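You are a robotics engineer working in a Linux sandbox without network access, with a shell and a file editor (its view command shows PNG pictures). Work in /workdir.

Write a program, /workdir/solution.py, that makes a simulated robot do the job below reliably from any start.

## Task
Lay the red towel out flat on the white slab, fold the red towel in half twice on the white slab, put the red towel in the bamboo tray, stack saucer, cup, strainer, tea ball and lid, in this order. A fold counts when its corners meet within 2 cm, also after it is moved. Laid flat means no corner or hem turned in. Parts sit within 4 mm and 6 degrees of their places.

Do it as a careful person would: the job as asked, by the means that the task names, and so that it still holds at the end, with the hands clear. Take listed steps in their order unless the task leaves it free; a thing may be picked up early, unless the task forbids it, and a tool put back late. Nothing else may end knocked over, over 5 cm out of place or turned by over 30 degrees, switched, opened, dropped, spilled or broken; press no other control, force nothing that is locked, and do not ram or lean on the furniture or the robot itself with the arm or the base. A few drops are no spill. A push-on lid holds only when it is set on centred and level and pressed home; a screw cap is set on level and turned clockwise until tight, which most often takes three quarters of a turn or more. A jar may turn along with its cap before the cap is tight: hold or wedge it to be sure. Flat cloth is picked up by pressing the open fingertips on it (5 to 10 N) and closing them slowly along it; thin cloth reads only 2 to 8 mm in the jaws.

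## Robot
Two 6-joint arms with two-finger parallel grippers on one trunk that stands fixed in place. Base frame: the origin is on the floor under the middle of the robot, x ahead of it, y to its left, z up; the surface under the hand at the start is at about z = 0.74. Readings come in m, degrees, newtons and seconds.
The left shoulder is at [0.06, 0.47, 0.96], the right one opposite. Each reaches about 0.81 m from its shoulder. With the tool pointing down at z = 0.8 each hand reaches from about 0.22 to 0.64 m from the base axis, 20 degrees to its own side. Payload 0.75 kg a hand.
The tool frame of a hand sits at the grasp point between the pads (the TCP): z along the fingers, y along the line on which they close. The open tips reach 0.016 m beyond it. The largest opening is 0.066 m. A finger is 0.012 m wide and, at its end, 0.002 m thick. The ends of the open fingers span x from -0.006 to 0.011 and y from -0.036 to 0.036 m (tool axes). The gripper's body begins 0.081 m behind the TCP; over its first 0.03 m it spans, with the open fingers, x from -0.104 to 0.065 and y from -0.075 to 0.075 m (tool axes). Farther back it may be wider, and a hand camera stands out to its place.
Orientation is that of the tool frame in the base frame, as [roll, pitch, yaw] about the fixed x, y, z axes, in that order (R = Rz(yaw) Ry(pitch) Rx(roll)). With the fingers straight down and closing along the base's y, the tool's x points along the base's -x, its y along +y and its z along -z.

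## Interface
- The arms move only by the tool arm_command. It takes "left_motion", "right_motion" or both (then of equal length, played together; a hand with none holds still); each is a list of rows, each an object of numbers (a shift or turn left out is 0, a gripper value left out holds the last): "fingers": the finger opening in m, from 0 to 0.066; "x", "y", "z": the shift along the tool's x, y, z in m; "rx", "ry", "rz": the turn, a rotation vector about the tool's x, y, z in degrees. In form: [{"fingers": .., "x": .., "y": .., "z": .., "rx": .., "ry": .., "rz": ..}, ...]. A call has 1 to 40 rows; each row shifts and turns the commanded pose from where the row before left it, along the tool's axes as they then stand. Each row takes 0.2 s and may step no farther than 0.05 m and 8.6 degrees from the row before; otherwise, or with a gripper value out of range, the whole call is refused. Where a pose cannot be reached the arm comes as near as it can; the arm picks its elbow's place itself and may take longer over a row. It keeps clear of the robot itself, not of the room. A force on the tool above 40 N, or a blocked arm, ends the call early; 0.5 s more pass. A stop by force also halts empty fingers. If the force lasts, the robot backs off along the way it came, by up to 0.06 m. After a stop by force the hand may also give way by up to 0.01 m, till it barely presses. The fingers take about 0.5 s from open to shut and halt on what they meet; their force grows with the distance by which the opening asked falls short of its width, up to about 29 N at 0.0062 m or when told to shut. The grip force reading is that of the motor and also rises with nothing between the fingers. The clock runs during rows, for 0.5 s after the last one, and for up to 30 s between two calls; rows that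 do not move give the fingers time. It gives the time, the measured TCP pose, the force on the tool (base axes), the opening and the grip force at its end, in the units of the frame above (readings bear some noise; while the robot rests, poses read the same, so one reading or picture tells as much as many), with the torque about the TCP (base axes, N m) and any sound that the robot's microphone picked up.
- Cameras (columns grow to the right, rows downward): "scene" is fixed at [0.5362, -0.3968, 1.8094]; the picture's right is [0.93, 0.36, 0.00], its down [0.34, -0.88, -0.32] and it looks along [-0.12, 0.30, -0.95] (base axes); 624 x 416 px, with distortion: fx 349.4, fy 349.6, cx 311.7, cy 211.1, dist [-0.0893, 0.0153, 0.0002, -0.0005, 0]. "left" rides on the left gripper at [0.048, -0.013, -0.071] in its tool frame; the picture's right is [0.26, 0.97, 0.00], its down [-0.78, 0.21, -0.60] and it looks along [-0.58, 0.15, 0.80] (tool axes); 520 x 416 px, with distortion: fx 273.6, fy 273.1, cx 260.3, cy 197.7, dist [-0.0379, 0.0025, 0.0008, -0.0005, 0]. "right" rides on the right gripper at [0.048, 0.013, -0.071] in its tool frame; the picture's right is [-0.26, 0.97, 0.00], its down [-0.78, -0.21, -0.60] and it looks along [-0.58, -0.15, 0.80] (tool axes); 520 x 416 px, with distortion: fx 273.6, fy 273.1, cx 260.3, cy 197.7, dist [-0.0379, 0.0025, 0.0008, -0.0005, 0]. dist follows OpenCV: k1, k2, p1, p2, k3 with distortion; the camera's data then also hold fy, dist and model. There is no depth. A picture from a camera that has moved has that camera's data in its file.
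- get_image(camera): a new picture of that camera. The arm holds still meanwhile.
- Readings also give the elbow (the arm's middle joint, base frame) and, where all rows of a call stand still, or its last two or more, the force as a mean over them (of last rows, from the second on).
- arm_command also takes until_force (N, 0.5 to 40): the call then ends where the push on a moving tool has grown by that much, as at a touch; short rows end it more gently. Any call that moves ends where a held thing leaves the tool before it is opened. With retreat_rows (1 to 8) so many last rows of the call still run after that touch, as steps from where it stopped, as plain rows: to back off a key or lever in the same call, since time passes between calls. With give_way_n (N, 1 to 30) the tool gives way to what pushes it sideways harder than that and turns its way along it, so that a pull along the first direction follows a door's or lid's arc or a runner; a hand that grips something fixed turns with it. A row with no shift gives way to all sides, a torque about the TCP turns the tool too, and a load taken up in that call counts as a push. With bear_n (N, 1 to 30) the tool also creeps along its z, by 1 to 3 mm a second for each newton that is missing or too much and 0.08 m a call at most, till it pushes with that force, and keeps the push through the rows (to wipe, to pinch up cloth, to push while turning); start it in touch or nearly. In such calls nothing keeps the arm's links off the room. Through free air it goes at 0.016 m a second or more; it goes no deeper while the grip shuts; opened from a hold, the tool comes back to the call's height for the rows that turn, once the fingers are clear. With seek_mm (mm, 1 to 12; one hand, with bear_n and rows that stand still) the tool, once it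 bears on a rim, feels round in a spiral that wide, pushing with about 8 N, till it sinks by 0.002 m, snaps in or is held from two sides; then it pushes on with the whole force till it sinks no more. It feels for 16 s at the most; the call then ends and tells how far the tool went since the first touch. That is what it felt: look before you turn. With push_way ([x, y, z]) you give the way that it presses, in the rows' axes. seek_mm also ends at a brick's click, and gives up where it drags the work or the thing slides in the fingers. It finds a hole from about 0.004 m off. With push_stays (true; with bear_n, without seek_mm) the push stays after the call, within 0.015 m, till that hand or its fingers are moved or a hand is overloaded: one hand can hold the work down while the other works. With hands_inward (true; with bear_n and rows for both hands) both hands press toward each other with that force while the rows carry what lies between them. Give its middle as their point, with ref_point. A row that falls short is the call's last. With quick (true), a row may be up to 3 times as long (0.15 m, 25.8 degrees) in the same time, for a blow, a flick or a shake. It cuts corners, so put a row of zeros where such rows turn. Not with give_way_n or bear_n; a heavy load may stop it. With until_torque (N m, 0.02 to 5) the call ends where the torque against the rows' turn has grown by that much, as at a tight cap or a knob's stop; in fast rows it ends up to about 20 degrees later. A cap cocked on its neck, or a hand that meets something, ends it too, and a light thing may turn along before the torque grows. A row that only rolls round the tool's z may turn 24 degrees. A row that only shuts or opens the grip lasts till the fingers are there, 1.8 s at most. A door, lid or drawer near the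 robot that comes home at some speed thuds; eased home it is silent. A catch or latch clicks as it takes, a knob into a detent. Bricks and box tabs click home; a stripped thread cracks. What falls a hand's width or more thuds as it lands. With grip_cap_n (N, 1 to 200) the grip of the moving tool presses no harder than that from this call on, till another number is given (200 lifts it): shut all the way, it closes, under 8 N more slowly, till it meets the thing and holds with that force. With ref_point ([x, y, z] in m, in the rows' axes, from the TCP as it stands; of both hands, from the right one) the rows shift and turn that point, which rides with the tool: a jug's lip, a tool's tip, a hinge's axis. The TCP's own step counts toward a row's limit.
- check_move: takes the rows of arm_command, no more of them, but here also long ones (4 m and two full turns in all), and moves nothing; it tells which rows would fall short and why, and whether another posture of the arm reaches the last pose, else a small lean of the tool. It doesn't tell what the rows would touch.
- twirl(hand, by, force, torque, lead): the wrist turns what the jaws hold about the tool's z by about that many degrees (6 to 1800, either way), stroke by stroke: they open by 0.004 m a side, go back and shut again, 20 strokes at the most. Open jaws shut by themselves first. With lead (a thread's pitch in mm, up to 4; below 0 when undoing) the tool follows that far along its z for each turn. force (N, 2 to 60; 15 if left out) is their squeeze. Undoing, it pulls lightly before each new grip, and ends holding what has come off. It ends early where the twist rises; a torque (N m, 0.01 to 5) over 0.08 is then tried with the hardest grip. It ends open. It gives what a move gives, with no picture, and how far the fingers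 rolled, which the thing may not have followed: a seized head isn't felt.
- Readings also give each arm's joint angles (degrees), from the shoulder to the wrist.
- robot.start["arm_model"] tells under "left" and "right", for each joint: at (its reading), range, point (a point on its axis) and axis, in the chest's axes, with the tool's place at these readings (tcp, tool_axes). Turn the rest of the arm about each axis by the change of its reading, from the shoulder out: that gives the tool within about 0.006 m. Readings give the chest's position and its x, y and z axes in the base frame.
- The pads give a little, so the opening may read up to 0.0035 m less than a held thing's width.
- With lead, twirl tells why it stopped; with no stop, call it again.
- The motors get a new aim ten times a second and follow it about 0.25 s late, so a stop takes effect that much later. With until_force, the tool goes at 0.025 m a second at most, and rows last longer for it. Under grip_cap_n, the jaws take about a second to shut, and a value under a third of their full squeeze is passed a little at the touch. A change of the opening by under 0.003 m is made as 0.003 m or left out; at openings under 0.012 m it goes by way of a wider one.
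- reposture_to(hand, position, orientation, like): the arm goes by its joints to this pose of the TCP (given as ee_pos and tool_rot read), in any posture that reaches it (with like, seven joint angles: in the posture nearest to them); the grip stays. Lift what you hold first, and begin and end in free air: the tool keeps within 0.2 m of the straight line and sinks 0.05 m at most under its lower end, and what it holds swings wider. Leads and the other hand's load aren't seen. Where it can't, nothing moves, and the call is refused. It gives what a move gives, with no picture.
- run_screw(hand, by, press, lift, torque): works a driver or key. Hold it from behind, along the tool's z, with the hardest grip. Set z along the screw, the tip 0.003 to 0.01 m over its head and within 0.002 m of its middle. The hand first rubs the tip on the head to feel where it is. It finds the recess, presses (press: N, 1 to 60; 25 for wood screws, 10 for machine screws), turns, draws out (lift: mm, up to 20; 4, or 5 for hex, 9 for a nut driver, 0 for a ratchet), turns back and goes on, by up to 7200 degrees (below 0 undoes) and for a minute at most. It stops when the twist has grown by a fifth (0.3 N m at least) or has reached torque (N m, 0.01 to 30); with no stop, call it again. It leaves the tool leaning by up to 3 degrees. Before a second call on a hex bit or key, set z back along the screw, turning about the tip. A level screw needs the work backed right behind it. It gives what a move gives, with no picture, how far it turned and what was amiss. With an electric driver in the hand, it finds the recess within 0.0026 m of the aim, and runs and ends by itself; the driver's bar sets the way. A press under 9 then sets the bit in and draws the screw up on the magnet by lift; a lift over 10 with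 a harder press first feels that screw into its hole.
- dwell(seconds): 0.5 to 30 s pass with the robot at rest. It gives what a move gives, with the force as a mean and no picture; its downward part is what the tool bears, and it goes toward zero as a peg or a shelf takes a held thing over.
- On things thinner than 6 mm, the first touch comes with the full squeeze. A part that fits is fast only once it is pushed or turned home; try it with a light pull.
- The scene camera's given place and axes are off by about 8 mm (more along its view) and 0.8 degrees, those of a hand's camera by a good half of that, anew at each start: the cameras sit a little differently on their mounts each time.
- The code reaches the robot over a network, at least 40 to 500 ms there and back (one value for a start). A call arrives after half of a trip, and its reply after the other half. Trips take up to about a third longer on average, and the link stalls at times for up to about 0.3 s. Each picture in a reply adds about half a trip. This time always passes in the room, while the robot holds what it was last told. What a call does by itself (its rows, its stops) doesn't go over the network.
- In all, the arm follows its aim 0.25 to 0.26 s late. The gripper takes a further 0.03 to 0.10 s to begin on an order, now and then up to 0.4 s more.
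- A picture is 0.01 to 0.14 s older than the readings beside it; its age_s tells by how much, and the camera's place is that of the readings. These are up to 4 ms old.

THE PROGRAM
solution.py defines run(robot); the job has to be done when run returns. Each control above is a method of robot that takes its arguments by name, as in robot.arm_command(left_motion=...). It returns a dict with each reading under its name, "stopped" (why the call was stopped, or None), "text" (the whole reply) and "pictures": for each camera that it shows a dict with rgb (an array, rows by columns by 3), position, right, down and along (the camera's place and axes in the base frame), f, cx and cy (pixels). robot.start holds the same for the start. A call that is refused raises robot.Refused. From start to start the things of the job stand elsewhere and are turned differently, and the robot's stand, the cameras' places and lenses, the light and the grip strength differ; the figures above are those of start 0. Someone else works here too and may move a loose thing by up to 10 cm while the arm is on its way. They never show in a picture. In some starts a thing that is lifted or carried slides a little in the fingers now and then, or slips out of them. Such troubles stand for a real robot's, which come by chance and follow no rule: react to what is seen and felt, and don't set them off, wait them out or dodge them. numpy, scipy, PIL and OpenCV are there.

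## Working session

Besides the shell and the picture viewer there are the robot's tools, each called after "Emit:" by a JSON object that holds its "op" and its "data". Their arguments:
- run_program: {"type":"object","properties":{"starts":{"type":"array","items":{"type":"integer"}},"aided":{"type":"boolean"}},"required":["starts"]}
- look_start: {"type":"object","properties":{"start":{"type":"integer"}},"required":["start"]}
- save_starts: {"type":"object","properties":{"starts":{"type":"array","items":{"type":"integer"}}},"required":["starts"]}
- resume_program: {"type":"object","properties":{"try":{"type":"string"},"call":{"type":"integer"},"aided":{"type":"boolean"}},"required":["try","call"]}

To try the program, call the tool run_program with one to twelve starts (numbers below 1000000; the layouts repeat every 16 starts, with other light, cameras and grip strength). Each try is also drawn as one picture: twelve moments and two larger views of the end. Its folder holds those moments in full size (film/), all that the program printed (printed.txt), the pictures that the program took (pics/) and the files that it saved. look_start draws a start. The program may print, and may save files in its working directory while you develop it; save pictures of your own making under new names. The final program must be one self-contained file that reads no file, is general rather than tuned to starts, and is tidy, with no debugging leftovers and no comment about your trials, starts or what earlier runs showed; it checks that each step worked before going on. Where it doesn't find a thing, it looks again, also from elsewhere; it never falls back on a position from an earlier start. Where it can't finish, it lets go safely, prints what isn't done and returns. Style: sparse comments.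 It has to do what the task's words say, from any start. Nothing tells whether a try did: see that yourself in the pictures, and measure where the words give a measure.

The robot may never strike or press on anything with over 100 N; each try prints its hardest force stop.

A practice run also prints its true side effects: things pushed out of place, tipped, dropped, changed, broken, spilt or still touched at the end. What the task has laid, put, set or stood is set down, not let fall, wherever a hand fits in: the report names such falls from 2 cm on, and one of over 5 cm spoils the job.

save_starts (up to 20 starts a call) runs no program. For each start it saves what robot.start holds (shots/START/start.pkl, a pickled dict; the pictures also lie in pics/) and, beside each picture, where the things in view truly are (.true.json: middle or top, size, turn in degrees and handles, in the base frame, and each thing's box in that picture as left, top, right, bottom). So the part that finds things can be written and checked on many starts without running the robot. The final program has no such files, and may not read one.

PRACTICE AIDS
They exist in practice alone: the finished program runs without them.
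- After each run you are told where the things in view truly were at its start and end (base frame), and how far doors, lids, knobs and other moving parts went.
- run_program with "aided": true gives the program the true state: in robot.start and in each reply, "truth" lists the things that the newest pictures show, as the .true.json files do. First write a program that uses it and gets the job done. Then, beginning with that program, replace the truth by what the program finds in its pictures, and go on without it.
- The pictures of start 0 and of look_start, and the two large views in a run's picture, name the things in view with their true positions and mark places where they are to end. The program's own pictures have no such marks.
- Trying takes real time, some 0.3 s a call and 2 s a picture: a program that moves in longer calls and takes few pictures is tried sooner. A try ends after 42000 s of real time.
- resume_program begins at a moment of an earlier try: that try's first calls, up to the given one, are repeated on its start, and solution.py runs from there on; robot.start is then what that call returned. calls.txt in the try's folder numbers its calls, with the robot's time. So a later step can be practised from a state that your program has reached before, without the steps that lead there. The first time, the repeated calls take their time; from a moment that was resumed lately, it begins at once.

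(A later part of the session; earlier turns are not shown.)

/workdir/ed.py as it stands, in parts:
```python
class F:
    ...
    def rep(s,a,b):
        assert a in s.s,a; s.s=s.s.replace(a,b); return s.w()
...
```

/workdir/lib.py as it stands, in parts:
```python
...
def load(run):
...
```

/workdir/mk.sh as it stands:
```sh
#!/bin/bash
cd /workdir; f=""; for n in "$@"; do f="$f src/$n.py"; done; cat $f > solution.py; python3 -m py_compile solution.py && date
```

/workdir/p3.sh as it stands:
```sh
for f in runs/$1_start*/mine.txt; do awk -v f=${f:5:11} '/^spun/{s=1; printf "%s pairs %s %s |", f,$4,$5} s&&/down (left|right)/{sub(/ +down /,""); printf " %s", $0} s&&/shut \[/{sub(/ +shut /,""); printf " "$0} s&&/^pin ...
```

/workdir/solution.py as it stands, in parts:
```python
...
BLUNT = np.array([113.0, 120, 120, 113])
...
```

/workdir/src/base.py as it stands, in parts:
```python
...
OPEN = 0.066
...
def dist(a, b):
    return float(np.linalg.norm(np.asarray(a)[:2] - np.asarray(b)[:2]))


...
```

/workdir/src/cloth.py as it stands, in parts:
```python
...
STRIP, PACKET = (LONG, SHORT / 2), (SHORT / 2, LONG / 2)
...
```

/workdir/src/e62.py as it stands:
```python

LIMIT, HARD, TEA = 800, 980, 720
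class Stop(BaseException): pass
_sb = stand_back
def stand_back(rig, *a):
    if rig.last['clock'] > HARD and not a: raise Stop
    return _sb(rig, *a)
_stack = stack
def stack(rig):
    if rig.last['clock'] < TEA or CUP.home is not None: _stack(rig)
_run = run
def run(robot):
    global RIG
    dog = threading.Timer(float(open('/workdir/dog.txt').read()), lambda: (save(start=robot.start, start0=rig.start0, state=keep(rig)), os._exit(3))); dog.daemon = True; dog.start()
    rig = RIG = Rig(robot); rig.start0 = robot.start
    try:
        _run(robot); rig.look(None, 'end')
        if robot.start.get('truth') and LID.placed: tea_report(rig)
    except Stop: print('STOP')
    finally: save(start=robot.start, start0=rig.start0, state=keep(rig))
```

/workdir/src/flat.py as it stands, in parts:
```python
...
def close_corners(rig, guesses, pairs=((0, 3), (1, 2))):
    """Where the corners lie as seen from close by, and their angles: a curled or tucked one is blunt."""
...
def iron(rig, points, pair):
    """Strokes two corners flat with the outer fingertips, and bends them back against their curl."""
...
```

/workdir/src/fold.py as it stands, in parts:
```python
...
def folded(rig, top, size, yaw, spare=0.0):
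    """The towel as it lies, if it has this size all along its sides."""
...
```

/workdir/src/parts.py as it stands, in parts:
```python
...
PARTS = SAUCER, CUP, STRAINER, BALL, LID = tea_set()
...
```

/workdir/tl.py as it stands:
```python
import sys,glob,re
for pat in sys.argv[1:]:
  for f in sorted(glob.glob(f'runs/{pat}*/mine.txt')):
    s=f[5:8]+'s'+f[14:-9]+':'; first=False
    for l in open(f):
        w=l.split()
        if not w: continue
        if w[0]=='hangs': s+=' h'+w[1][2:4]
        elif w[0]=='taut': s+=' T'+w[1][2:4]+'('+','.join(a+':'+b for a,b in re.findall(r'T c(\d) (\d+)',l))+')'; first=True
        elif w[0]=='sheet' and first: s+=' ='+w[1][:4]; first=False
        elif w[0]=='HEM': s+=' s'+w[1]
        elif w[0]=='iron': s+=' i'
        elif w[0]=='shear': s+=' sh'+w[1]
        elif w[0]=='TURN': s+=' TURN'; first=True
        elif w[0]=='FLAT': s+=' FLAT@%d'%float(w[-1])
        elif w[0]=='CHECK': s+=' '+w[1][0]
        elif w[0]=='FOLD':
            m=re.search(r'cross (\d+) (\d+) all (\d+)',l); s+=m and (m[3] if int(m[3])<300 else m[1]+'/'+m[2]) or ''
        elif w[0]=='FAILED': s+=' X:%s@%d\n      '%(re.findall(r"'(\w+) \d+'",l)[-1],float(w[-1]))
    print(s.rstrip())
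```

```bash
cd /workdir && python3 - <<'E'
from ed import F
f=F('tea')
f.rep('''    """Up, across over all the tea things, and down."""
    now, R_now = h.goal
    gap, hanging = (None, np.linalg.norm(h.load[1])) if h.load else (OPEN, 0.0)
    height = max([p.foot[2] + p.height for p in PARTS if p.foot is not None] + [rig.table + 0.08]) + hanging + 0.03
''','''    """Up, across over the tea things, and down. A load stays as low as it can."""
    now, R_now = h.goal
    gap, floor, clearance = (None, 0.015, np.linalg.norm(h.load[1]) + 0.02) if h.load else (OPEN, 0.08, 0.03)
    passed = [p for p in PARTS if p.foot is not None and min(dist(p.foot, q) for q in np.linspace(now, tip, 20)) < p.radius + 0.065]
    height = max([p.foot[2] + p.height for p in passed] + [rig.table + floor]) + clearance
''')
f.rep("        if k or dist(h.tip, known) > 0.015:\n","        from_afar = k or part is not CUP and dist(h.tip, known) > 0.015\n        if from_afar:\n")
f.rep("        if not support < 0.15:\n","        if support > 0.6 and dist(foot, SAUCER.foot) < 0.0025 or from_afar and not support < 0.15:\n")
f=F('flat')
f.rep('''    if np.all(angles <= BLUNT + [0, 18, 18, 0]):
        iron(rig, points, (1, 2))
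        points, angles = close_corners(rig, points, ((1, 2), (0, 3)))
''','''    for sharp in (0, 107, 109):
        if np.all(angles <= BLUNT + [0, 18, 18, 0]) and angles[1:3].max() > sharp:
            iron(rig, points, (1, 2))
            points, angles = close_corners(rig, points, ((1, 2), (0, 3)))
''')
f=F('fold')
f.rep("    if rig.last['clock'] < 520: raise Slip #D\n","")
f.rep('''def folded(rig, top, size, yaw, spare=0.0):''','''def folded(rig, top, size, yaw):''')
f.rep('''    good = np.abs(sheet.excess - [[0.003], [0.0065]]).max() < 0.0075 + spare + rig.leeway
''','''    least, most = {STRIP: ([[-0.0045], [-0.001]], [[0.0105], [0.014]]), PACKET: ([[-0.01], [-0.005]], [[0.011], [0.0135]])}[size]
    good = np.all((sheet.excess + rig.leeway > least) & (sheet.excess - rig.leeway < most))
''')
f.rep("PACKET, ridge.yaw, 0.008)","PACKET, ridge.yaw)")
f.rep("PACKET, yaw, 0.008)","PACKET, yaw)")
E
cat ed.py; sed -n 1,104p src/dev.py | cut -c1-170 | head -70
```

```text
class F:
    def __init__(s,n): s.n=n if '.' in n else f'/workdir/src/{n}.py'; s.s=open(s.n).read()
    def cut(s,a,b,new=''):
        i=s.s.index(a); j=s.s.index(b,i) if b else len(s.s); s.s=s.s[:i]+new+s.s[j:]; return s.w()
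    def rep(s,a,b):
        assert a in s.s,a; s.s=s.s.replace(a,b); return s.w()
    def w(s): open(s.n,'w').write(s.s); return s

import pickle
np.set_printoptions(precision=4, suppress=True, linewidth=200)
LOG, MOVES = [], []
def truth(rig, name='red towel', reply=None):
    for t in (reply or rig.last).get('truth') or []:
        if t['name'] == name: return t
import sys
_look = Rig.look
def look(self, hand=None, tag=None):
    if tag is None:
        f, names = sys._getframe(1), []
        while f and len(names) < 8:
            if not f.f_code.co_name.startswith('<'): names.append(f.f_code.co_name)
            f = f.f_back
        tag = next(n for n in names if n not in ('overview', 'stand_back', 'hover', 'see_end', 'look_past'))
    else: names = ['']
    v = _look(self, hand); LOG[-1].update(p=v.p, R=v.R, tag=tag, table=self.table)
    if names[0] == 'overview': tell(self, '%s #%d' % (tag, len(LOG) - 1))
    return v
Rig.look = look
def picture(self, cam):
    self.seen = self.robot.get_image(camera=cam); pic = self.seen['pictures'][cam]
    LOG.append(dict(tag='', cam=cam, pic=dict(pic, rgb=cv2.imencode('.jpg', pic['rgb'], [cv2.IMWRITE_JPEG_QUALITY, 93, cv2.IMWRITE_JPEG_SAMPLING_FACTOR, cv2.IMWRITE_JPEG_
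    return pic
Rig.picture = picture
_send = Rig.send
def send(self, tracks, **o):
    n = len(next(iter(tracks.values())))
    least = min(space(*(h.balls(*h.forward((tracks[h][k][0] if h in tracks else h.q) + h.offset), (tracks[h][k][1] if h in tracks else None) or h.gap) for h in self.hands
    if least < 0.012: print('!! hands %.0f mm apart' % (least * 1000), self.last['clock'])
    ok = _send(self, tracks, **o)
    MOVES.append({h.name: dict(aim=h.aim.copy(), goal=h.goal[0], order=h.order.copy(), q=h.q.copy(), F=h.force.copy(), gap=h.gap, moved=h in tracks, tip=h.tip) for h in s
    if not ok and not o.get('until_force') and 'held thing' not in str(self.last['stopped']): print('!! call not played', self.last['clock'], self.last['stopped'], [l for
    return ok
Rig.send = send
def state(rig, tag, h=None):
    s = '%-8s t=%.0f ' % (tag, rig.last['clock'])
    for k in ([h] if h else rig.hands):
        s += '%s %s gap %.4f F %s | ' % (k.name[0], k.tip, k.gap, k.force)
    print(s)
def towel(rig, tag, show=True):
    rig.look(None, tag)
    t = truth(rig, reply=rig.seen)
    if t and show: print('  towel', tag, t['own_corners'], t['lies_open'], t['top_z'], {k: v for k, v in t.items() if k not in ('name', 'centre', 'corners', 'own_corners'
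    return t
def save(**extra):
    pickle.dump(dict(pics=LOG, moves=MOVES, **extra), open('log.pkl', 'wb'))

def mine(rig, p):
    s = np.array(truth(rig, 'white slab', rig.start0)['top'])
    return (np.array(p) - s) @ about_z(rig.slab_yaw).T + rig.slab
def corners_now(rig, tag, show=True):
    t = towel(rig, tag, False); c = mine(rig, t['own_corners'])
    if show: print('  towel', tag, (c * 1000).round().astype(int).tolist(), t['lies_open'], t['top_z'])
    return c
def keep(rig):
    return dict(border=rig.border, table=rig.table, slab=rig.slab, slab_yaw=rig.slab_yaw, scene=rig.scene, hands={h.name: (h.offset, h.shift, h.mount, h.fingers) for h in
                white={h.name if h else 'scene': w for h, w in rig.white.items()})
def resume(rig, run):
    if len(run) == 3:
        import glob
        key = lambda st: np.round(st['pictures']['scene']['position'] if 'scene' in st.get('pictures', {}) else rig.robot.get_image(camera='scene')['pictures']['scene']['
        me = key({})
        run = next(d.split('/')[-2] for d in glob.glob(f'/workdir/runs/{run}_start*/log.pkl') if key(pickle.load(open(d, 'rb'))['start0']) == me)
    S = pickle.load(open(f'/workdir/runs/{run}/log.pkl', 'rb'))
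    rig.start0 = S.get('start0', S['start']); S = S['state']
    rig.table, rig.slab, rig.slab_yaw, rig.scene = S['table'], S['slab'], S['slab_yaw'], S['scene']
    rig.white = {None: S['white']['scene']}; rig.border = S.get('border') or rig.slab[1] + 0.24
    for h in rig.hands:
```

```bash
cd /workdir && sed -i "s/float(open('\/workdir\/dog.txt').read())/6000/; s/LIMIT, HARD, TEA = .*/LIMIT, HARD, TEA = 1000, 1250, 1100/" src/e62.py && ./mk.sh base cam calib cloth dev towel ridge flat tray fold parts tea main e62
```

```text
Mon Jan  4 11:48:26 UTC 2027
```

Emit:
{"op": "run_program", "data": {"starts": [80,81,82,83,84,85,86,87,88,89,90,91], "aided": true}}

```text
start 80: the program ran to its end; ended at 707 s after 453 calls; force stops 0; side effects: none; picture: runs/173_start80/film.png
truly, at the start (base frame, m): red towel middle [0.526, 0.111, 0.76], its own corners [[0.582, 0.207, 0.742], [0.473, 0.121, 0.741], [0.503, -0.007, 0.741], [0.597, 0.148, 0.744]], 25% lying open; white slab top [0.448, -0.02, 0.74], turned -90.0 degrees; towel tray top [0.465, -0.36, 0.746], turned -104.0 degrees; green saucer middle [0.318, 0.258, 0.757], turned -25.0 degrees; green tea cup middle [0.421, 0.372, 0.783], turned -90.0 degrees; tea strainer middle [0.634, 0.316, 0.761], turned 72.0 degrees; pressed tea ball middle [0.535, 0.277, 0.762], turned -91.0 degrees; green cup lid middle [0.309, 0.372, 0.766], turned 86.0 degrees; tea board middle [0.423, 0.325, 0.747], turned -90.0 degrees; bamboo tray middle [0.465, -0.36, 0.751], turned -104.0 degrees
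truly, at the end (base frame, m): red towel middle [0.456, -0.361, 0.75], its own corners [[0.383, -0.275, 0.754], [0.386, -0.276, 0.747], [0.383, -0.275, 0.749], [0.383, -0.274, 0.751]], 26% lying open; white slab top [0.448, -0.02, 0.74], turned -90.0 degrees; towel tray top [0.465, -0.366, 0.746], turned -105.0 degrees; green saucer middle [0.318, 0.258, 0.757], turned -25.0 degrees; green tea cup middle [0.32, 0.258, 0.788], turned -112.0 degrees; green cup lid middle [0.319, 0.258, 0.833], turned 70.0 degrees; bamboo tray middle [0.465, -0.366, 0.751], turned -105.0 degrees; tea board middle [0.423, 0.325, 0.747], turned -90.0 degrees
RESULT t=449 pairs 8 2 cross 3 4 all 8 [[-103, 65, 14], [-100, 65, 7], [-103, 65, 9], [-103, 66, 11]]
TEA [('2.0', '31'), ('1.4', '14'), ('1.0', '-7'), ('1.0', '31')] 707.0

start 81: the program ran to its end; ended at 1238 s after 702 calls; force stops 0; side effects: none; picture: runs/173_start81/film.png
truly, at the start (base frame, m): red towel middle [0.51, 0.071, 0.762], its own corners [[0.546, 0.179, 0.742], [0.462, 0.062, 0.741], [0.536, -0.044, 0.741], [0.604, 0.168, 0.741]], 24% lying open; white slab top [0.448, -0.02, 0.74], turned -90.0 degrees; towel tray top [0.408, -0.34, 0.746], turned -89.0 degrees; green saucer middle [0.306, 0.364, 0.757], turned -4.0 degrees; green tea cup middle [0.402, 0.37, 0.783], turned -92.0 degrees; tea strainer middle [0.427, 0.254, 0.771], turned -108.0 degrees; pressed tea ball middle [0.512, 0.27, 0.762], turned -94.0 degrees; green cup lid middle [0.548, 0.386, 0.766], turned 112.0 degrees; tea board middle [0.402, 0.323, 0.747], turned -92.0 degrees; bamboo tray middle [0.408, -0.34, 0.751], turned -89.0 degrees
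truly, at the end (base frame, m): red towel middle [0.42, -0.064, 0.742], its own corners [[0.306, -0.225, 0.741], [0.612, -0.006, 0.741], [0.606, -0.006, 0.744], [0.304, -0.228, 0.743]], 51% lying open; white slab top [0.448, -0.02, 0.74], turned -90.0 degrees; towel tray top [0.413, -0.343, 0.746], turned -91.0 degrees; green saucer middle [0.306, 0.364, 0.757], turned -4.0 degrees; green tea cup middle [0.305, 0.365, 0.788], turned -100.0 degrees; green cup lid middle [0.306, 0.365, 0.833], turned 105.0 degrees; tea board middle [0.402, 0.323, 0.747], turned -92.0 degrees; bamboo tray middle [0.413, -0.343, 0.751], turned -91.0 degrees
Not done: folding the towel into the tray (it did not come out neatly folded).
RESULT t=1052 pairs 376 375 cross 4 7 all 380 [[-106, 116, 1], [203, 331, 1], [197, 331, 4], [-108, 113, 3]]
TEA [('1.4', '31'), ('1.0', '14'), ('2.2', '-7'), ('0.0', '31')] 1237.7

start 82: the program ran to its end; ended at 614 s after 363 calls; force stops 0; side effects: none; picture: runs/173_start82/film.png
truly, at the start (base frame, m): red towel middle [0.595, 0.174, 0.762], its own corners [[0.614, 0.284, 0.742], [0.545, 0.157, 0.741], [0.584, 0.045, 0.741], [0.68, 0.236, 0.741]], 23% lying open; white slab top [0.448, 0.03, 0.74], turned -90.0 degrees; towel tray top [0.466, -0.365, 0.746], turned -78.0 degrees; green saucer middle [0.314, 0.348, 0.757], turned -168.0 degrees; green tea cup middle [0.676, 0.348, 0.773], turned 108.0 degrees; tea strainer middle [0.435, 0.305, 0.771], turned 163.0 degrees; pressed tea ball middle [0.535, 0.327, 0.762], turned -91.0 degrees; green cup lid middle [0.483, 0.446, 0.766], turned 3.0 degrees; tea board middle [0.423, 0.375, 0.747], turned -90.0 degrees; bamboo tray middle [0.466, -0.365, 0.751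], turned -78.0 degrees
truly, at the end (base frame, m): red towel middle [0.455, -0.371, 0.749], its own corners [[0.355, -0.322, 0.747], [0.357, -0.323, 0.757], [0.352, -0.324, 0.758], [0.348, -0.327, 0.747]], 27% lying open; white slab top [0.448, 0.03, 0.74], turned -90.0 degrees; towel tray top [0.469, -0.368, 0.746], turned -80.0 degrees; green saucer middle [0.314, 0.348, 0.757], turned -168.0 degrees; green tea cup middle [0.315, 0.348, 0.788], turned 93.0 degrees; tea strainer middle [0.316, 0.349, 0.802], turned 161.0 degrees; green cup lid middle [0.316, 0.35, 0.833], turned -21.0 degrees; tea board middle [0.423, 0.375, 0.747], turned -90.0 degrees; bamboo tray middle [0.469, -0.368, 0.751], turned -80.0 degrees
RESULT t=442 pairs 10 12 cross 9 5 all 14 [[-102, 66, 7], [-101, 65, 17], [-106, 65, 18], [-110, 63, 7]]
TEA [('1.0', '31'), ('1.4', '14'), ('1.0', '-8'), ('1.0', '31')] 613.3

start 83: the program ran to its end; ended at 978 s after 544 calls; force stops 0; side effects: none; picture: runs/173_start83/film.png
truly, at the start (base frame, m): red towel middle [0.507, 0.099, 0.762], its own corners [[0.529, 0.206, 0.741], [0.463, 0.086, 0.741], [0.537, -0.018, 0.741], [0.594, 0.161, 0.741]], 22% lying open; white slab top [0.448, -0.02, 0.74], turned -90.0 degrees; towel tray top [0.44, -0.411, 0.746], turned -95.0 degrees; green saucer middle [0.344, 0.3, 0.757], turned -163.0 degrees; green tea cup middle [0.472, 0.354, 0.783], turned -87.0 degrees; tea strainer middle [0.499, 0.272, 0.771], turned 15.0 degrees; pressed tea ball middle [0.59, 0.265, 0.762], turned -89.0 degrees; green cup lid middle [0.71, 0.282, 0.756], turned -15.0 degrees
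truly, at the end (base frame, m): red towel middle [0.418, -0.411, 0.75], its own corners [[0.333, -0.34, 0.757], [0.331, -0.342, 0.747], [0.329, -0.344, 0.748], [0.33, -0.338, 0.748]], 26% lying open; white slab top [0.448, -0.02, 0.74], turned -90.0 degrees; towel tray top [0.443, -0.409, 0.746], turned -96.0 degrees; green saucer middle [0.345, 0.3, 0.757], turned -163.0 degrees; green tea cup middle [0.345, 0.298, 0.788], turned -101.0 degrees; green cup lid middle [0.344, 0.297, 0.833], turned -9.0 degrees; bamboo tray middle [0.443, -0.409, 0.751], turned -96.0 degrees; tea board middle [0.476, 0.307, 0.747], turned -87.0 degrees
RESULT t=741 pairs 10 6 cross 10 3 all 11 [[-117, 60, 17], [-118, 58, 7], [-120, 56, 8], [-120, 62, 8]]
TEA [('2.0', '31'), ('2.2', '14'), ('3.6', '-7'), ('1.0', '31')] 977.3

start 84: the program ran to its end; ended at 1284 s after 703 calls; force stops 0; side effects: none; picture: runs/173_start84/film.png
truly, at the start (base frame, m): red towel middle [0.569, 0.129, 0.764], its own corners [[0.626, 0.22, 0.741], [0.52, 0.125, 0.741], [0.514, 0.022, 0.741], [0.688, 0.154, 0.741]], 22% lying open; white slab top [0.448, 0.03, 0.74], turned -90.0 degrees; towel tray top [0.437, -0.258, 0.746], turned -76.0 degrees; green saucer middle [0.302, 0.361, 0.757], turned 94.0 degrees; green tea cup middle [0.408, 0.405, 0.783], turned -88.0 degrees; tea strainer middle [0.439, 0.311, 0.771], turned -88.0 degrees; pressed tea ball middle [0.526, 0.315, 0.762], turned -89.0 degrees; green cup lid middle [0.678, 0.369, 0.756], turned -109.0 degrees; tea board middle [0.412, 0.358, 0.747], turned -88.0 degrees; bamboo tray middle [0.437, -0.258, 0.751], turned -76.0 degrees
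truly, at the end (base frame, m): red towel middle [0.418, -0.06, 0.743], its own corners [[0.281, -0.2, 0.741], [0.613, 0.0, 0.741], [0.609, 0.0, 0.746], [0.283, -0.199, 0.755]], 49% lying open; white slab top [0.448, 0.03, 0.74], turned -90.0 degrees; towel tray top [0.437, -0.268, 0.746], turned -78.0 degrees; green saucer middle [0.302, 0.361, 0.757], turned 94.0 degrees; green tea cup middle [0.409, 0.401, 0.78], turned -70.0 degrees; tea strainer middle [0.439, 0.311, 0.771], turned -88.0 degrees; pressed tea ball middle [0.526, 0.315, 0.762], turned -89.0 degrees; green cup lid middle [0.678, 0.369, 0.756], turned -109.0 degrees; tea board middle [0.412, 0.358, 0.747], turned -88.0 degrees; bamboo tray middle [0.437, -0.268, 0.751], turned -78.0 degrees
Not done: folding the towel into the tray (it did not come out neatly folded).
RESULT t=1051 pairs 388 382 cross 14 6 all 388 [[-138, 98, 1], [233, 209, 1], [230, 210, 6], [-136, 98, 15]]
Not done: stacking the tea things (the cup was not found).

start 85: the program ran to its end; ended at 1142 s after 587 calls; force stops 0; side effects: none; picture: runs/173_start85/film.png
truly, at the start (base frame, m): red towel middle [0.585, 0.047, 0.761], its own corners [[0.565, 0.155, 0.741], [0.541, 0.019, 0.742], [0.63, -0.052, 0.741], [0.652, 0.103, 0.741]], 20% lying open; white slab top [0.498, -0.02, 0.74], turned -90.0 degrees; towel tray top [0.433, -0.326, 0.746], turned -94.0 degrees; green saucer middle [0.365, 0.244, 0.757], turned 48.0 degrees; green tea cup middle [0.52, 0.365, 0.783], turned -104.0 degrees; tea strainer middle [0.504, 0.241, 0.771], turned 36.0 degrees; pressed tea ball middle [0.596, 0.276, 0.762], turned -91.0 degrees; green cup lid middle [0.645, 0.346, 0.763], turned -104.0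 degrees; tea board middle [0.484, 0.323, 0.747], turned -90.0 degrees; bamboo tray middle [0.433, -0.326, 0.751], turned -94.0 degrees
truly, at the end (base frame, m): red towel middle [0.424, -0.344, 0.75], its own corners [[0.336, -0.277, 0.753], [0.335, -0.276, 0.747], [0.333, -0.275, 0.749], [0.332, -0.275, 0.75]], 26% lying open; white slab top [0.498, -0.02, 0.74], turned -90.0 degrees; towel tray top [0.436, -0.33, 0.746], turned -97.0 degrees; green saucer middle [0.365, 0.244, 0.757], turned 48.0 degrees; green tea cup middle [0.52, 0.365, 0.783], turned -104.0 degrees; tea strainer middle [0.504, 0.241, 0.771], turned 36.0 degrees; pressed tea ball middle [0.596, 0.276, 0.762], turned -91.0 degrees; green cup lid middle [0.645, 0.346, 0.763], turned -104.0 degrees; bamboo tray middle [0.436, -0.33, 0.751], turned -97.0 degrees; tea board middle [0.484, 0.323, 0.747], turned -90.0 degrees
RESULT t=1140 pairs 6 1 cross 5 3 all 6 [[-103, 43, 13], [-104, 44, 7], [-106, 45, 9], [-107, 45, 10]]

start 86: the program ran to its end; ended at 1251 s after 645 calls; force stops 0; side effects: none; picture: runs/173_start86/film.png
truly, at the start (base frame, m): red towel middle [0.565, 0.076, 0.762], its own corners [[0.61, 0.183, 0.741], [0.508, 0.082, 0.742], [0.561, -0.024, 0.741], [0.677, 0.101, 0.749]], 19% lying open; white slab top [0.498, -0.02, 0.74], turned -90.0 degrees; towel tray top [0.459, -0.415, 0.746], turned -82.0 degrees; green saucer middle [0.325, 0.243, 0.757], turned 113.0 degrees; green tea cup middle [0.451, 0.369, 0.783], turned -90.0 degrees; tea strainer middle [0.469, 0.25, 0.771], turned -160.0 degrees; pressed tea ball middle [0.565, 0.274, 0.762], turned -92.0 degrees; green cup lid middle [0.586, 0.392, 0.766], turned -164.0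 degrees; tea board middle [0.453, 0.322, 0.747], turned -90.0 degrees; bamboo tray middle [0.459, -0.415, 0.751], turned -82.0 degrees
truly, at the end (base frame, m): red towel middle [0.458, -0.014, 0.743], its own corners [[0.576, -0.224, 0.741], [0.516, 0.093, 0.741], [0.366, 0.198, 0.741], [0.304, -0.184, 0.741]], 88% lying open; white slab top [0.498, -0.02, 0.74], turned -90.0 degrees; towel tray top [0.457, -0.416, 0.746], turned -83.0 degrees; green saucer middle [0.325, 0.243, 0.757], turned 113.0 degrees; green tea cup middle [0.451, 0.369, 0.783], turned -90.0 degrees; tea strainer middle [0.469, 0.25, 0.771], turned -160.0 degrees; pressed tea ball middle [0.565, 0.274, 0.762], turned -92.0 degrees; green cup lid middle [0.586, 0.392, 0.766], turned -164.0 degrees; bamboo tray middle [0.457, -0.416, 0.751], turned -83.0 degrees; tea board middle [0.453, 0.322, 0.747], turned -90.0 degrees
Not done: folding the towel into the tray (it did not come out neatly folded).
RESULT t=1248 pairs 323 387 cross 275 183 all 471 [[139, 176, 1], [122, 498, 1], [-12, 622, 1], [-125, 252, 1]]

start 87: the program ran to its end; ended at 702 s after 441 calls; force stops 0; side effects: none; picture: runs/173_start87/film.png
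truly, at the start (base frame, m): red towel middle [0.567, 0.102, 0.761], its own corners [[0.609, 0.216, 0.742], [0.519, 0.111, 0.741], [0.555, -0.01, 0.741], [0.668, 0.121, 0.741]], 25% lying open; white slab top [0.448, 0.03, 0.74], turned -90.0 degrees; towel tray top [0.386, -0.347, 0.746], turned -88.0 degrees; green saucer middle [0.681, 0.283, 0.747], turned -93.0 degrees; green tea cup middle [0.311, 0.442, 0.783], turned 166.0 degrees; tea strainer middle [0.433, 0.316, 0.771], turned 85.0 degrees; pressed tea ball middle [0.51, 0.318, 0.762], turned -92.0 degrees; green cup lid middle [0.565, 0.407, 0.762], turned -6.0 degrees; tea board middle [0.398, 0.368, 0.747], turned -91.0 degrees; bamboo tray middle [0.386, -0.347, 0.751], turned -88.0 degrees
truly, at the end (base frame, m): red towel middle [0.372, -0.353, 0.749], its own corners [[0.277, -0.294, 0.747], [0.274, -0.298, 0.752], [0.272, -0.299, 0.75], [0.274, -0.299, 0.748]], 26% lying open; white slab top [0.448, 0.03, 0.74], turned -90.0 degrees; towel tray top [0.393, -0.347, 0.746], turned -90.0 degrees; green saucer middle [0.681, 0.283, 0.747], turned -93.0 degrees; green tea cup middle [0.681, 0.283, 0.778], turned 127.0 degrees; tea strainer middle [0.682, 0.282, 0.792], turned 91.0 degrees; green cup lid middle [0.682, 0.283, 0.823], turned -21.0 degrees; tea board middle [0.398, 0.368, 0.747], turned -91.0 degrees; bamboo tray middle [0.393, -0.347, 0.751], turned -90.0 degrees
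RESULT t=510 pairs 7 3 cross 6 3 all 8 [[-111, 58, 7], [-114, 54, 12], [-116, 53, 10], [-114, 53, 8]]
TEA [('0.0', '31'), ('1.4', '14'), ('1.4', '-7'), ('1.0', '31')] 701.8

start 88: the program ran to its end; ended at 1309 s after 711 calls; force stops 1, the hardest at 53 N; side effects: none; picture: runs/173_start88/film.png
truly, at the start (base frame, m): red towel middle [0.578, 0.054, 0.761], its own corners [[0.61, 0.162, 0.741], [0.527, 0.043, 0.741], [0.551, -0.066, 0.741], [0.642, 0.111, 0.741]], 19% lying open; white slab top [0.498, -0.07, 0.74], turned -90.0 degrees; towel tray top [0.456, -0.425, 0.746], turned -86.0 degrees; green saucer middle [0.426, 0.22, 0.757], turned -86.0 degrees; green tea cup middle [0.51, 0.302, 0.783], turned -86.0 degrees; tea strainer middle [0.544, 0.209, 0.771], turned -86.0 degrees; pressed tea ball middle [0.631, 0.216, 0.762], turned -87.0 degrees; green cup lid middle [0.612, 0.305, 0.766], turned -86.0 degrees; tea board middle [0.515, 0.255, 0.747], turned -86.0 degrees; bamboo tray middle [0.456, -0.425, 0.751], turned -86.0 degrees
truly, at the end (base frame, m): red towel middle [0.458, -0.072, 0.742], its own corners [[0.304, -0.251, 0.741], [0.366, 0.111, 0.741], [0.615, 0.1, 0.741], [0.556, -0.284, 0.746]], 96% lying open; white slab top [0.498, -0.07, 0.74], turned -90.0 degrees; towel tray top [0.458, -0.428, 0.746], turned -89.0 degrees; green saucer middle [0.424, 0.223, 0.757], turned -86.0 degrees; green tea cup middle [0.509, 0.304, 0.783], turned -86.0 degrees; tea strainer middle [0.542, 0.211, 0.771], turned -86.0 degrees; pressed tea ball middle [0.629, 0.216, 0.762], turned -88.0 degrees; green cup lid middle [0.611, 0.305, 0.766], turned -87.0 degrees; bamboo tray middle [0.458, -0.428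, 0.751], turned -89.0 degrees
Not done: folding the towel into the tray (it did not come out neatly folded).
RESULT t=1307 pairs 367 389 cross 254 249 all 469 [[-147, 183, 1], [-70, 542, 1], [178, 521, 1], [104, 140, 6]]

start 89: the program ran to its end; ended at 1251 s after 650 calls; force stops 0; side effects: towel tray was pushed out of place; picture: runs/173_start89/film.png
truly, at the start (base frame, m): red towel middle [0.563, 0.052, 0.76], its own corners [[0.603, 0.163, 0.741], [0.512, 0.047, 0.741], [0.54, -0.07, 0.741], [0.663, 0.089, 0.741]], 22% lying open; white slab top [0.448, -0.02, 0.74], turned -90.0 degrees; towel tray top [0.435, -0.298, 0.746], turned -84.0 degrees; green saucer middle [0.303, 0.278, 0.757], turned -137.0 degrees; green tea cup middle [0.668, 0.216, 0.773], turned -141.0 degrees; tea strainer middle [0.464, 0.261, 0.771], turned 169.0 degrees; pressed tea ball middle [0.53, 0.27, 0.762], turned -87.0 degrees; green cup lid middle [0.551, 0.356, 0.766], turned -88.0 degrees; tea board middle [0.415, 0.309, 0.747], turned -86.0 degrees; bamboo tray middle [0.435, -0.298, 0.751], turned -84.0 degrees
truly, at the end (base frame, m): red towel middle [0.405, -0.051, 0.742], its own corners [[0.27, 0.15, 0.747], [0.274, -0.236, 0.756], [0.537, -0.248, 0.741], [0.527, 0.126, 0.755]], 97% lying open; white slab top [0.448, -0.02, 0.74], turned -90.0 degrees; towel tray top [0.353, -0.522, 0.746], turned 176.0 degrees; green saucer middle [0.303, 0.278, 0.757], turned -137.0 degrees; green tea cup middle [0.668, 0.216, 0.773], turned -141.0 degrees; tea strainer middle [0.464, 0.261, 0.771], turned 169.0 degrees; pressed tea ball middle [0.53, 0.27, 0.762], turned -87.0 degrees; green cup lid middle [0.551, 0.356, 0.766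], turned -88.0 degrees; tea board middle [0.415, 0.309, 0.747], turned -86.0 degrees; bamboo tray middle [0.353, -0.522, 0.751], turned 176.0 degrees

start 90: the program ran to its end; ended at 1215 s after 715 calls; force stops 0; side effects: none; picture: runs/173_start90/film.png
truly, at the start (base frame, m): red towel middle [0.554, 0.105, 0.76], its own corners [[0.548, 0.225, 0.74], [0.489, 0.09, 0.741], [0.607, 0.009, 0.741], [0.583, 0.228, 0.741]], 27% lying open; white slab top [0.448, -0.02, 0.74], turned -90.0 degrees; towel tray top [0.421, -0.305, 0.746], turned -81.0 degrees; green saucer middle [0.314, 0.263, 0.758], turned -87.0 degrees; green tea cup middle [0.4, 0.342, 0.783], turned -87.0 degrees; tea strainer middle [0.49, 0.325, 0.772], turned -34.0 degrees; pressed tea ball middle [0.519, 0.255, 0.763], turned -97.0 degrees; green cup lid middle [0.747, 0.298, 0.756], turned -51.0 degrees; tea board middle [0.405, 0.296, 0.748], turned -87.0 degrees; bamboo tray middle [0.421, -0.305, 0.751], turned -81.0 degrees
truly, at the end (base frame, m): red towel middle [0.406, -0.063, 0.743], its own corners [[0.293, -0.222, 0.743], [0.583, -0.003, 0.75], [0.588, 0.0, 0.75], [0.291, -0.224, 0.741]], 49% lying open; white slab top [0.448, -0.02, 0.74], turned -90.0 degrees; towel tray top [0.427, -0.31, 0.746], turned -84.0 degrees; green saucer middle [0.286, 0.25, 0.757], turned -101.0 degrees; green tea cup middle [0.287, 0.251, 0.788], turned -118.0 degrees; green cup lid middle [0.286, 0.253, 0.833], turned -63.0 degrees; bamboo tray middle [0.427, -0.31, 0.751], turned -84.0 degrees; tea board middle [0.383, 0.262, 0.747], turned -100.0 degrees
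Not done: folding the towel into the tray (it did not come out neatly folded).
RESULT t=1032 pairs 363 372 cross 3 6 all 372 [[-115, 105, 3], [205, 278, 10], [210, 280, 10], [-117, 104, 1]]
TEA [('1.4', '31'), ('2.0', '14'), ('1.0', '-7'), ('1.0', '31')] 1214.9

start 91: the program ran to its end; ended at 1256 s after 603 calls; force stops 0; side effects: towel tray was pushed out of place; picture: runs/173_start91/film.png
truly, at the start (base frame, m): red towel middle [0.598, 0.093, 0.761], its own corners [[0.636, 0.204, 0.742], [0.543, 0.086, 0.741], [0.574, -0.04, 0.741], [0.655, 0.157, 0.741]], 24% lying open; white slab top [0.498, 0.03, 0.74], turned -90.0 degrees; towel tray top [0.462, -0.335, 0.746], turned -120.0 degrees; green saucer middle [0.381, 0.341, 0.757], turned -93.0 degrees; green tea cup middle [0.542, 0.432, 0.783], turned -154.0 degrees; tea strainer middle [0.497, 0.316, 0.771], turned -93.0 degrees; pressed tea ball middle [0.584, 0.312, 0.762], turned -94.0 degrees; green cup lid middle [0.676, 0.446, 0.756], turned -137.0 degrees; tea board middle [0.474, 0.365, 0.747], turned -93.0 degrees; bamboo tray middle [0.462, -0.335, 0.751], turned -120.0 degrees
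truly, at the end (base frame, m): red towel middle [0.436, 0.012, 0.741], its own corners [[0.564, -0.192, 0.741], [0.577, 0.202, 0.746], [0.302, 0.213, 0.741], [0.293, -0.171, 0.741]], 98% lying open; white slab top [0.498, 0.03, 0.74], turned -90.0 degrees; towel tray top [0.401, -0.511, 0.746], turned 176.0 degrees; green saucer middle [0.381, 0.341, 0.757], turned -93.0 degrees; green tea cup middle [0.542, 0.432, 0.783], turned -154.0 degrees; tea strainer middle [0.497, 0.316, 0.771], turned -93.0 degrees; pressed tea ball middle [0.584, 0.312, 0.762], turned -94.0 degrees; green cup lid middle [0.676, 0.446, 0.756], turned -137.0 degrees; tea board middle [0.474, 0.365, 0.747], turned -93.0 degrees; bamboo tray middle [0.401, -0.511, 0.751], turned 176.0 degrees
```

```bash
cd /workdir; python3 tl.py 173; bash p3.sh 173 | sed 's/pairs.*\] t [0-9]* \[(/[(/'; T=spun,freed,FOLD2 python3 d3.py 173 | cut -c1-90; grep -h -A1 'CHECK False' runs/173_start*/mine.txt | grep -v '^--' | cut -c1-160
```

```text
173s80: h42 T42(0:24,2:28) T30(3:30,2:29) =0.84 s6 s2 i i sh4(3) sh-1(-1) FLAT@294 T5/8 T13 T8
173s81: h45 T42(3:23,1:26) T28(3:23,2:22) =0.85 s6 s1 i i sh-5(-4) FLAT@264 T5/4 F52 X:folded@368
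       h37 T37(2:30,0:46) h45 T43(2:30,0:17) T33(2:30,3:4) =0.93 s1 i i sh-9(-5) sh-6(-4) FLAT@641 T3/2 X:second_fold@713
       TURN =0.92 s2 i s3 i i sh-2(-4) FLAT@945 T5/7 X:second_fold@1019
       X:put_towel_away@1027
173s82: h45 T42(2:9,0:25) T29(2:10,3:17) =0.88 s6 s2 s1 i i sh-2(-1) FLAT@294 T6/4 T16 T14
173s83: h22 h44 T43(0:22,2:24) T34(3:5,2:23) =0.88 s2 s2 s2 s3 s1 TURN =0.89 s6 s2 s0 TURN =0.86 s6 s1 i i i i sh-1(-0) FLAT@572 T7/5 T19 T10
173s84: h42 T42(2:15,0:19) T30(2:15,3:26) =0.45 X:flatten@154
       h45 T42(2:11,0:22) T31(1:24,0:23) =0.86 s6 X:send@289
       h42 T43(2:23,0:29) T32(2:30,3:21) =0.87 s6 s0 TURN =0.88 s6 s1 s3 TURN =0.90 s6 s2 i i sh5(3) sh-1(-1) FLAT@729 T5/2 X:second_fold@799
       TURN =0.89 s6 s1 i i sh-1(-0) FLAT@945 T4/7 X:second_fold@1019
       X:put_towel_away@1026
       X:locate@1135
       X:locate@1206
       X:locate@1278
173s85: h45 T43(0:27,2:28) T29(3:30,2:27) =0.82 s6 s1 i i sh2(5) sh-2(2) FLAT@328 T21/5 X:second_fold@404
       TURN =0.73 s6 s2 s2 s3 s2 s3 s3 TURN =0.82 s6 s6 s2 i i i s1 i i i i sh1(3) sh-3(1) FLAT@979 T3/2 T16 T6
173s86: h40 T42(0:31,2:34) T28(3:18,2:34) =0.78 s6 s1 s2 s3 s3 s2 TURN =0.90 s6 s2 i i i i sh-0(-3) sh-3(-5) FLAT@509 T10/2 X:second_fold@582
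       TURN =0.90 s6 s2 i i sh3(4) sh-1(1) sh-1(0) FLAT@861 T6/5 F28 X:folded@968
       h44 T38(2:28,0:50) h45 T42(2:27,0:26) T31(2:27,3:21) =0.80 s6 s0 s1 X:flatten@1220
       X:put_towel_away@1223
173s87: h39 T36(1:77,0:42) h42 T43(2:26,0:40) T33(1:31,0:41) =0.76 s1 s1 s0 TURN =0.90 s6 i i sh2(2) sh-1(-2) FLAT@376 T3/2 T17 T7
173s88: h45 T43(0:22,2:22) T31(3:4,2:23) =0.82 s6 s2 s6 s1 s6 s1 s2 s3 TURN =0.88 s6 s2 s2 i i i i sh4(-0) sh-2(-5) FLAT@585 T5/2 F15 X:folded@680
       h40 T42(1:19,3:49) T30(2:24,3:37) =0.40 X:flatten@784
       h41 T42(1:47,3:24) T29(1:49,0:41) =0.82 s6 s6 s1 s2 s6 s1 i i i s1 i TURN X:take@1277
       X:put_towel_away@1283
173s89: h45 T43(0:24,2:17) T33(3:22,2:17) =0.96 s2 s3 TURN =0.90 s6 s2 i i i i sh-4(-6) FLAT@352 T6/8 X:second_fold@424
       TURN X:send@500
       =0.96 TURN X:turn_over@589
       =0.47 h37 T35(0:13,2:67) h36 T35(0:13,2:86) h43 T36(0:17,2:91) h35 T35(0:16,1:59) h36 T34(3:6,1:65) h35 T34(3:14,1:50) X:take_diagonal@950
       =0.34 h44 T43(0:13,2:28) T34(3:18,2:27) =0.86 s6 s1 s3 TURN =0.88 s6 s2 s2
173s90: h39 T38(2:92,0:9) h45 T43(2:28,0:10) T34(2:30,3:27) =0.96 s1 i i sh-2(-5) s1 i i sh-6(-6) FLAT@331 T5/8 X:second_fold@398
       TURN =0.85 s6 s1 i s2 i s2 i s1 i s2 i TURN =0.90 s6 s2 i i sh1(0) sh-3(-4) FLAT@931 T6/6 X:second_fold@1001
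       X:put_towel_away@1008
173s91: h42 T42(0:33,2:26) T33(0:33,1:26) =0.77 s6 s6 s1 s6 s2 s1 s0 TURN =0.79 s6 s6 s1 i i sh3(4) sh2(3) sh2(3) FLAT@642 T2/5 F49 X:folded@755
       h43 T39(2:31,0:46) h45 T42(2:31,0:30) T34(2:31,3:16) =0.97 s1 i s2 i s1 s2 i s2 i s2 i s1
173_start80 [(0.0031, 32.8), (0.0043, 3.0)] => 0.0031 0.0036
173_start81 [(0.006, 6.0), (0.0049, 4.7)] => 0.0031 0.0034
173_start81 [(0.002, 32.7), (0.003, 32.3)] => 0.002 0.003
173_start81 [(0.0052, 5.9), (0.0072, 10.6)] => 0.0035 0.0062
173_start82 [(0.005, 4.1), (0.0061, 7.8)] => 0.0034 0.0047
173_start83 [(0.003, 25.8), (0.0035, 25.8)] => 0.003 0.0035
173_start84 [(0.0019, 33.5), (0.0063, 13.3)] => 0.0019 0.0063
173_start84 [(0.0037, 9.9), (0.0052, 3.6)] => 0.0026 0.0037
173_start85 [(0.0052, 6.2), (0.0022, 31.5)] => 0.003 0.0022
173_start85 [(0.0048, 3.3), (0.0048, 7.7)] => 0.003 0.0041
173_start86 [(0.0047, 10.1), (0.0047, 4.5)] => 0.0028 0.0034
173_start86 [(0.0053, 5.8), (0.0028, 6.4)] => 0.0037 0.0025
173_start87 [(0.0034, 29.1), (0.0052, 28.9)] => 0.0034 0.0052
173_start88 [(0.0032, 33.1), (0.004, 33.1)] => 0.0032 0.004
173_start89 [(0.0024, 25.4), (0.0044, 3.3)] => 0.0024 0.0028
173_start90 [(0.0019, 22.2), (0.0016, 22.6)] => 0.0019 0.0016
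173_start90 [(0.0019, 21.9), (0.003, 22.1)] => 0.0019 0.003
173_start91 [(0.0029, 26.0), (0.004, 8.7)] => 0.0029 0.0032
== spun x [ 197.  197. -197. -195.] y [66. 66. 66. 66.] z [5. 2. 2. 4.] all [394, 399, 394
   173s80   198  199 -194 -195 |    63   63   68   65 |     8    1    1    5 | 394 
   173s81   198  195 -200 -195 |    67   68   65   66 |     7    3    1    2 | 399 
   173s82   197  197 -196 -192 |    67   68   66   65 |    12    7    7    7 | 394 
   173s83   196  198 -196 -193 |    66   63   67   64 |     5    1    1    7 | 394 
   173s85   195  195 -199 -197 |    65   67   65   64 |     3    1    1    3 | 394 
   173s86   194  199 -199 -196 |    66   64   67   69 |     3    1    1    6 | 398 
   173s87   198  195 -197 -195 |    66   66   66   67 |     4    3    1    2 | 395 
   173s88   197  197 -199 -195 |    65   65   63   65 |     3    1    1    4 | 396 
   173s91   196  199 -197 -198 |    68   66   66   66 |     4    1    1    3 | 397 
== freed x [-163. -176. -178. -168.] y [64. 57. 60. 70.] z [1. 2. 4. 6.] all [13, 52, 16, 
   173s80  -161 -170 -173 -172 |    72   70   71   71 |     1    4    6    9 | 13  hands [
   173s81  -153 -166 -172 -131 |    92   88   88  119 |     1    2    4    1 | 52  hands [
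   173s82  -159 -174 -169 -163 |    86   81   83   83 |     1    1   12   12 | 16  hands [
   173s83  -158 -175 -177 -176 |    54   45   52   51 |     1    1    1    9 | 19  hands [
   173s85  -165 -173 -181 -178 |    45   44   41   39 |     1    2    1    4 | 16  hands [
   173s86  -169 -186 -186 -175 |    51   44   50   69 |     2    4    4    6 | 28  hands [
   173s87  -164 -174 -178 -176 |    63   55   54   56 |     1    1    4    6 | 17  hands [
   173s88  -159 -171 -173 -165 |    70   66   72   78 |     1    5    7    8 | 15  hands [
   173s91  -175 -198 -197 -179 |    41   16   26   61 |     1    2    1    1 | 49  hands [
== FOLD2 x [-94. -97. -98. -94.] y [67. 65. 67. 67.] z [ 7.  8. 11. 15.] all [8, 14, 10, 6
   173s80   -95  -98  -99  -98 |    66   65   66   65 |     7   10   11   14 | 8 
   173s82   -92  -99  -95  -90 |    69   66   67   68 |     7    7   18   18 | 14 
   173s83   -94  -97  -97  -93 |    64   62   69   67 |     7    8    8   16 | 10 
   173s85   -97  -98 -100  -95 |    67   67   67   66 |     7    8   10   13 | 6 
   173s87   -92  -95  -97  -95 |    70   66   66   67 |     7    8   10   12 | 7 
CHECK False [[-9, 16, 11, 6], [9, 20, 31, 13]]
FOLD t=368 pairs 35 6 cross 52 14 all 52 [[-74, 85, 1], [-90, 53, 1], [-103, 47, 2], [-108, 46, 4]]
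CHECK False [[13, 11, 6, -1], [3, 12, 15, 20]]
FOLD t=968 pairs 19 6 cross 22 19 all 28 [[-90, 78, 6], [-84, 59, 2], [-102, 53, 4], [-101, 58, 4]]
CHECK False [[11, 10, 8, 3], [2, 5, 9, 9]]
FOLD t=680 pairs 6 12 cross 9 14 all 15 [[-99, 68, 7], [-97, 62, 5], [-85, 66, 1], [-91, 73, 8]]
CHECK False [[5, 23, 14, 5], [3, 12, 23, 26]]
FOLD t=755 pairs 19 10 cross 39 34 all 49 [[-86, 79, 1], [-85, 60, 1], [-110, 37, 2], [-108, 47, 1]]
```

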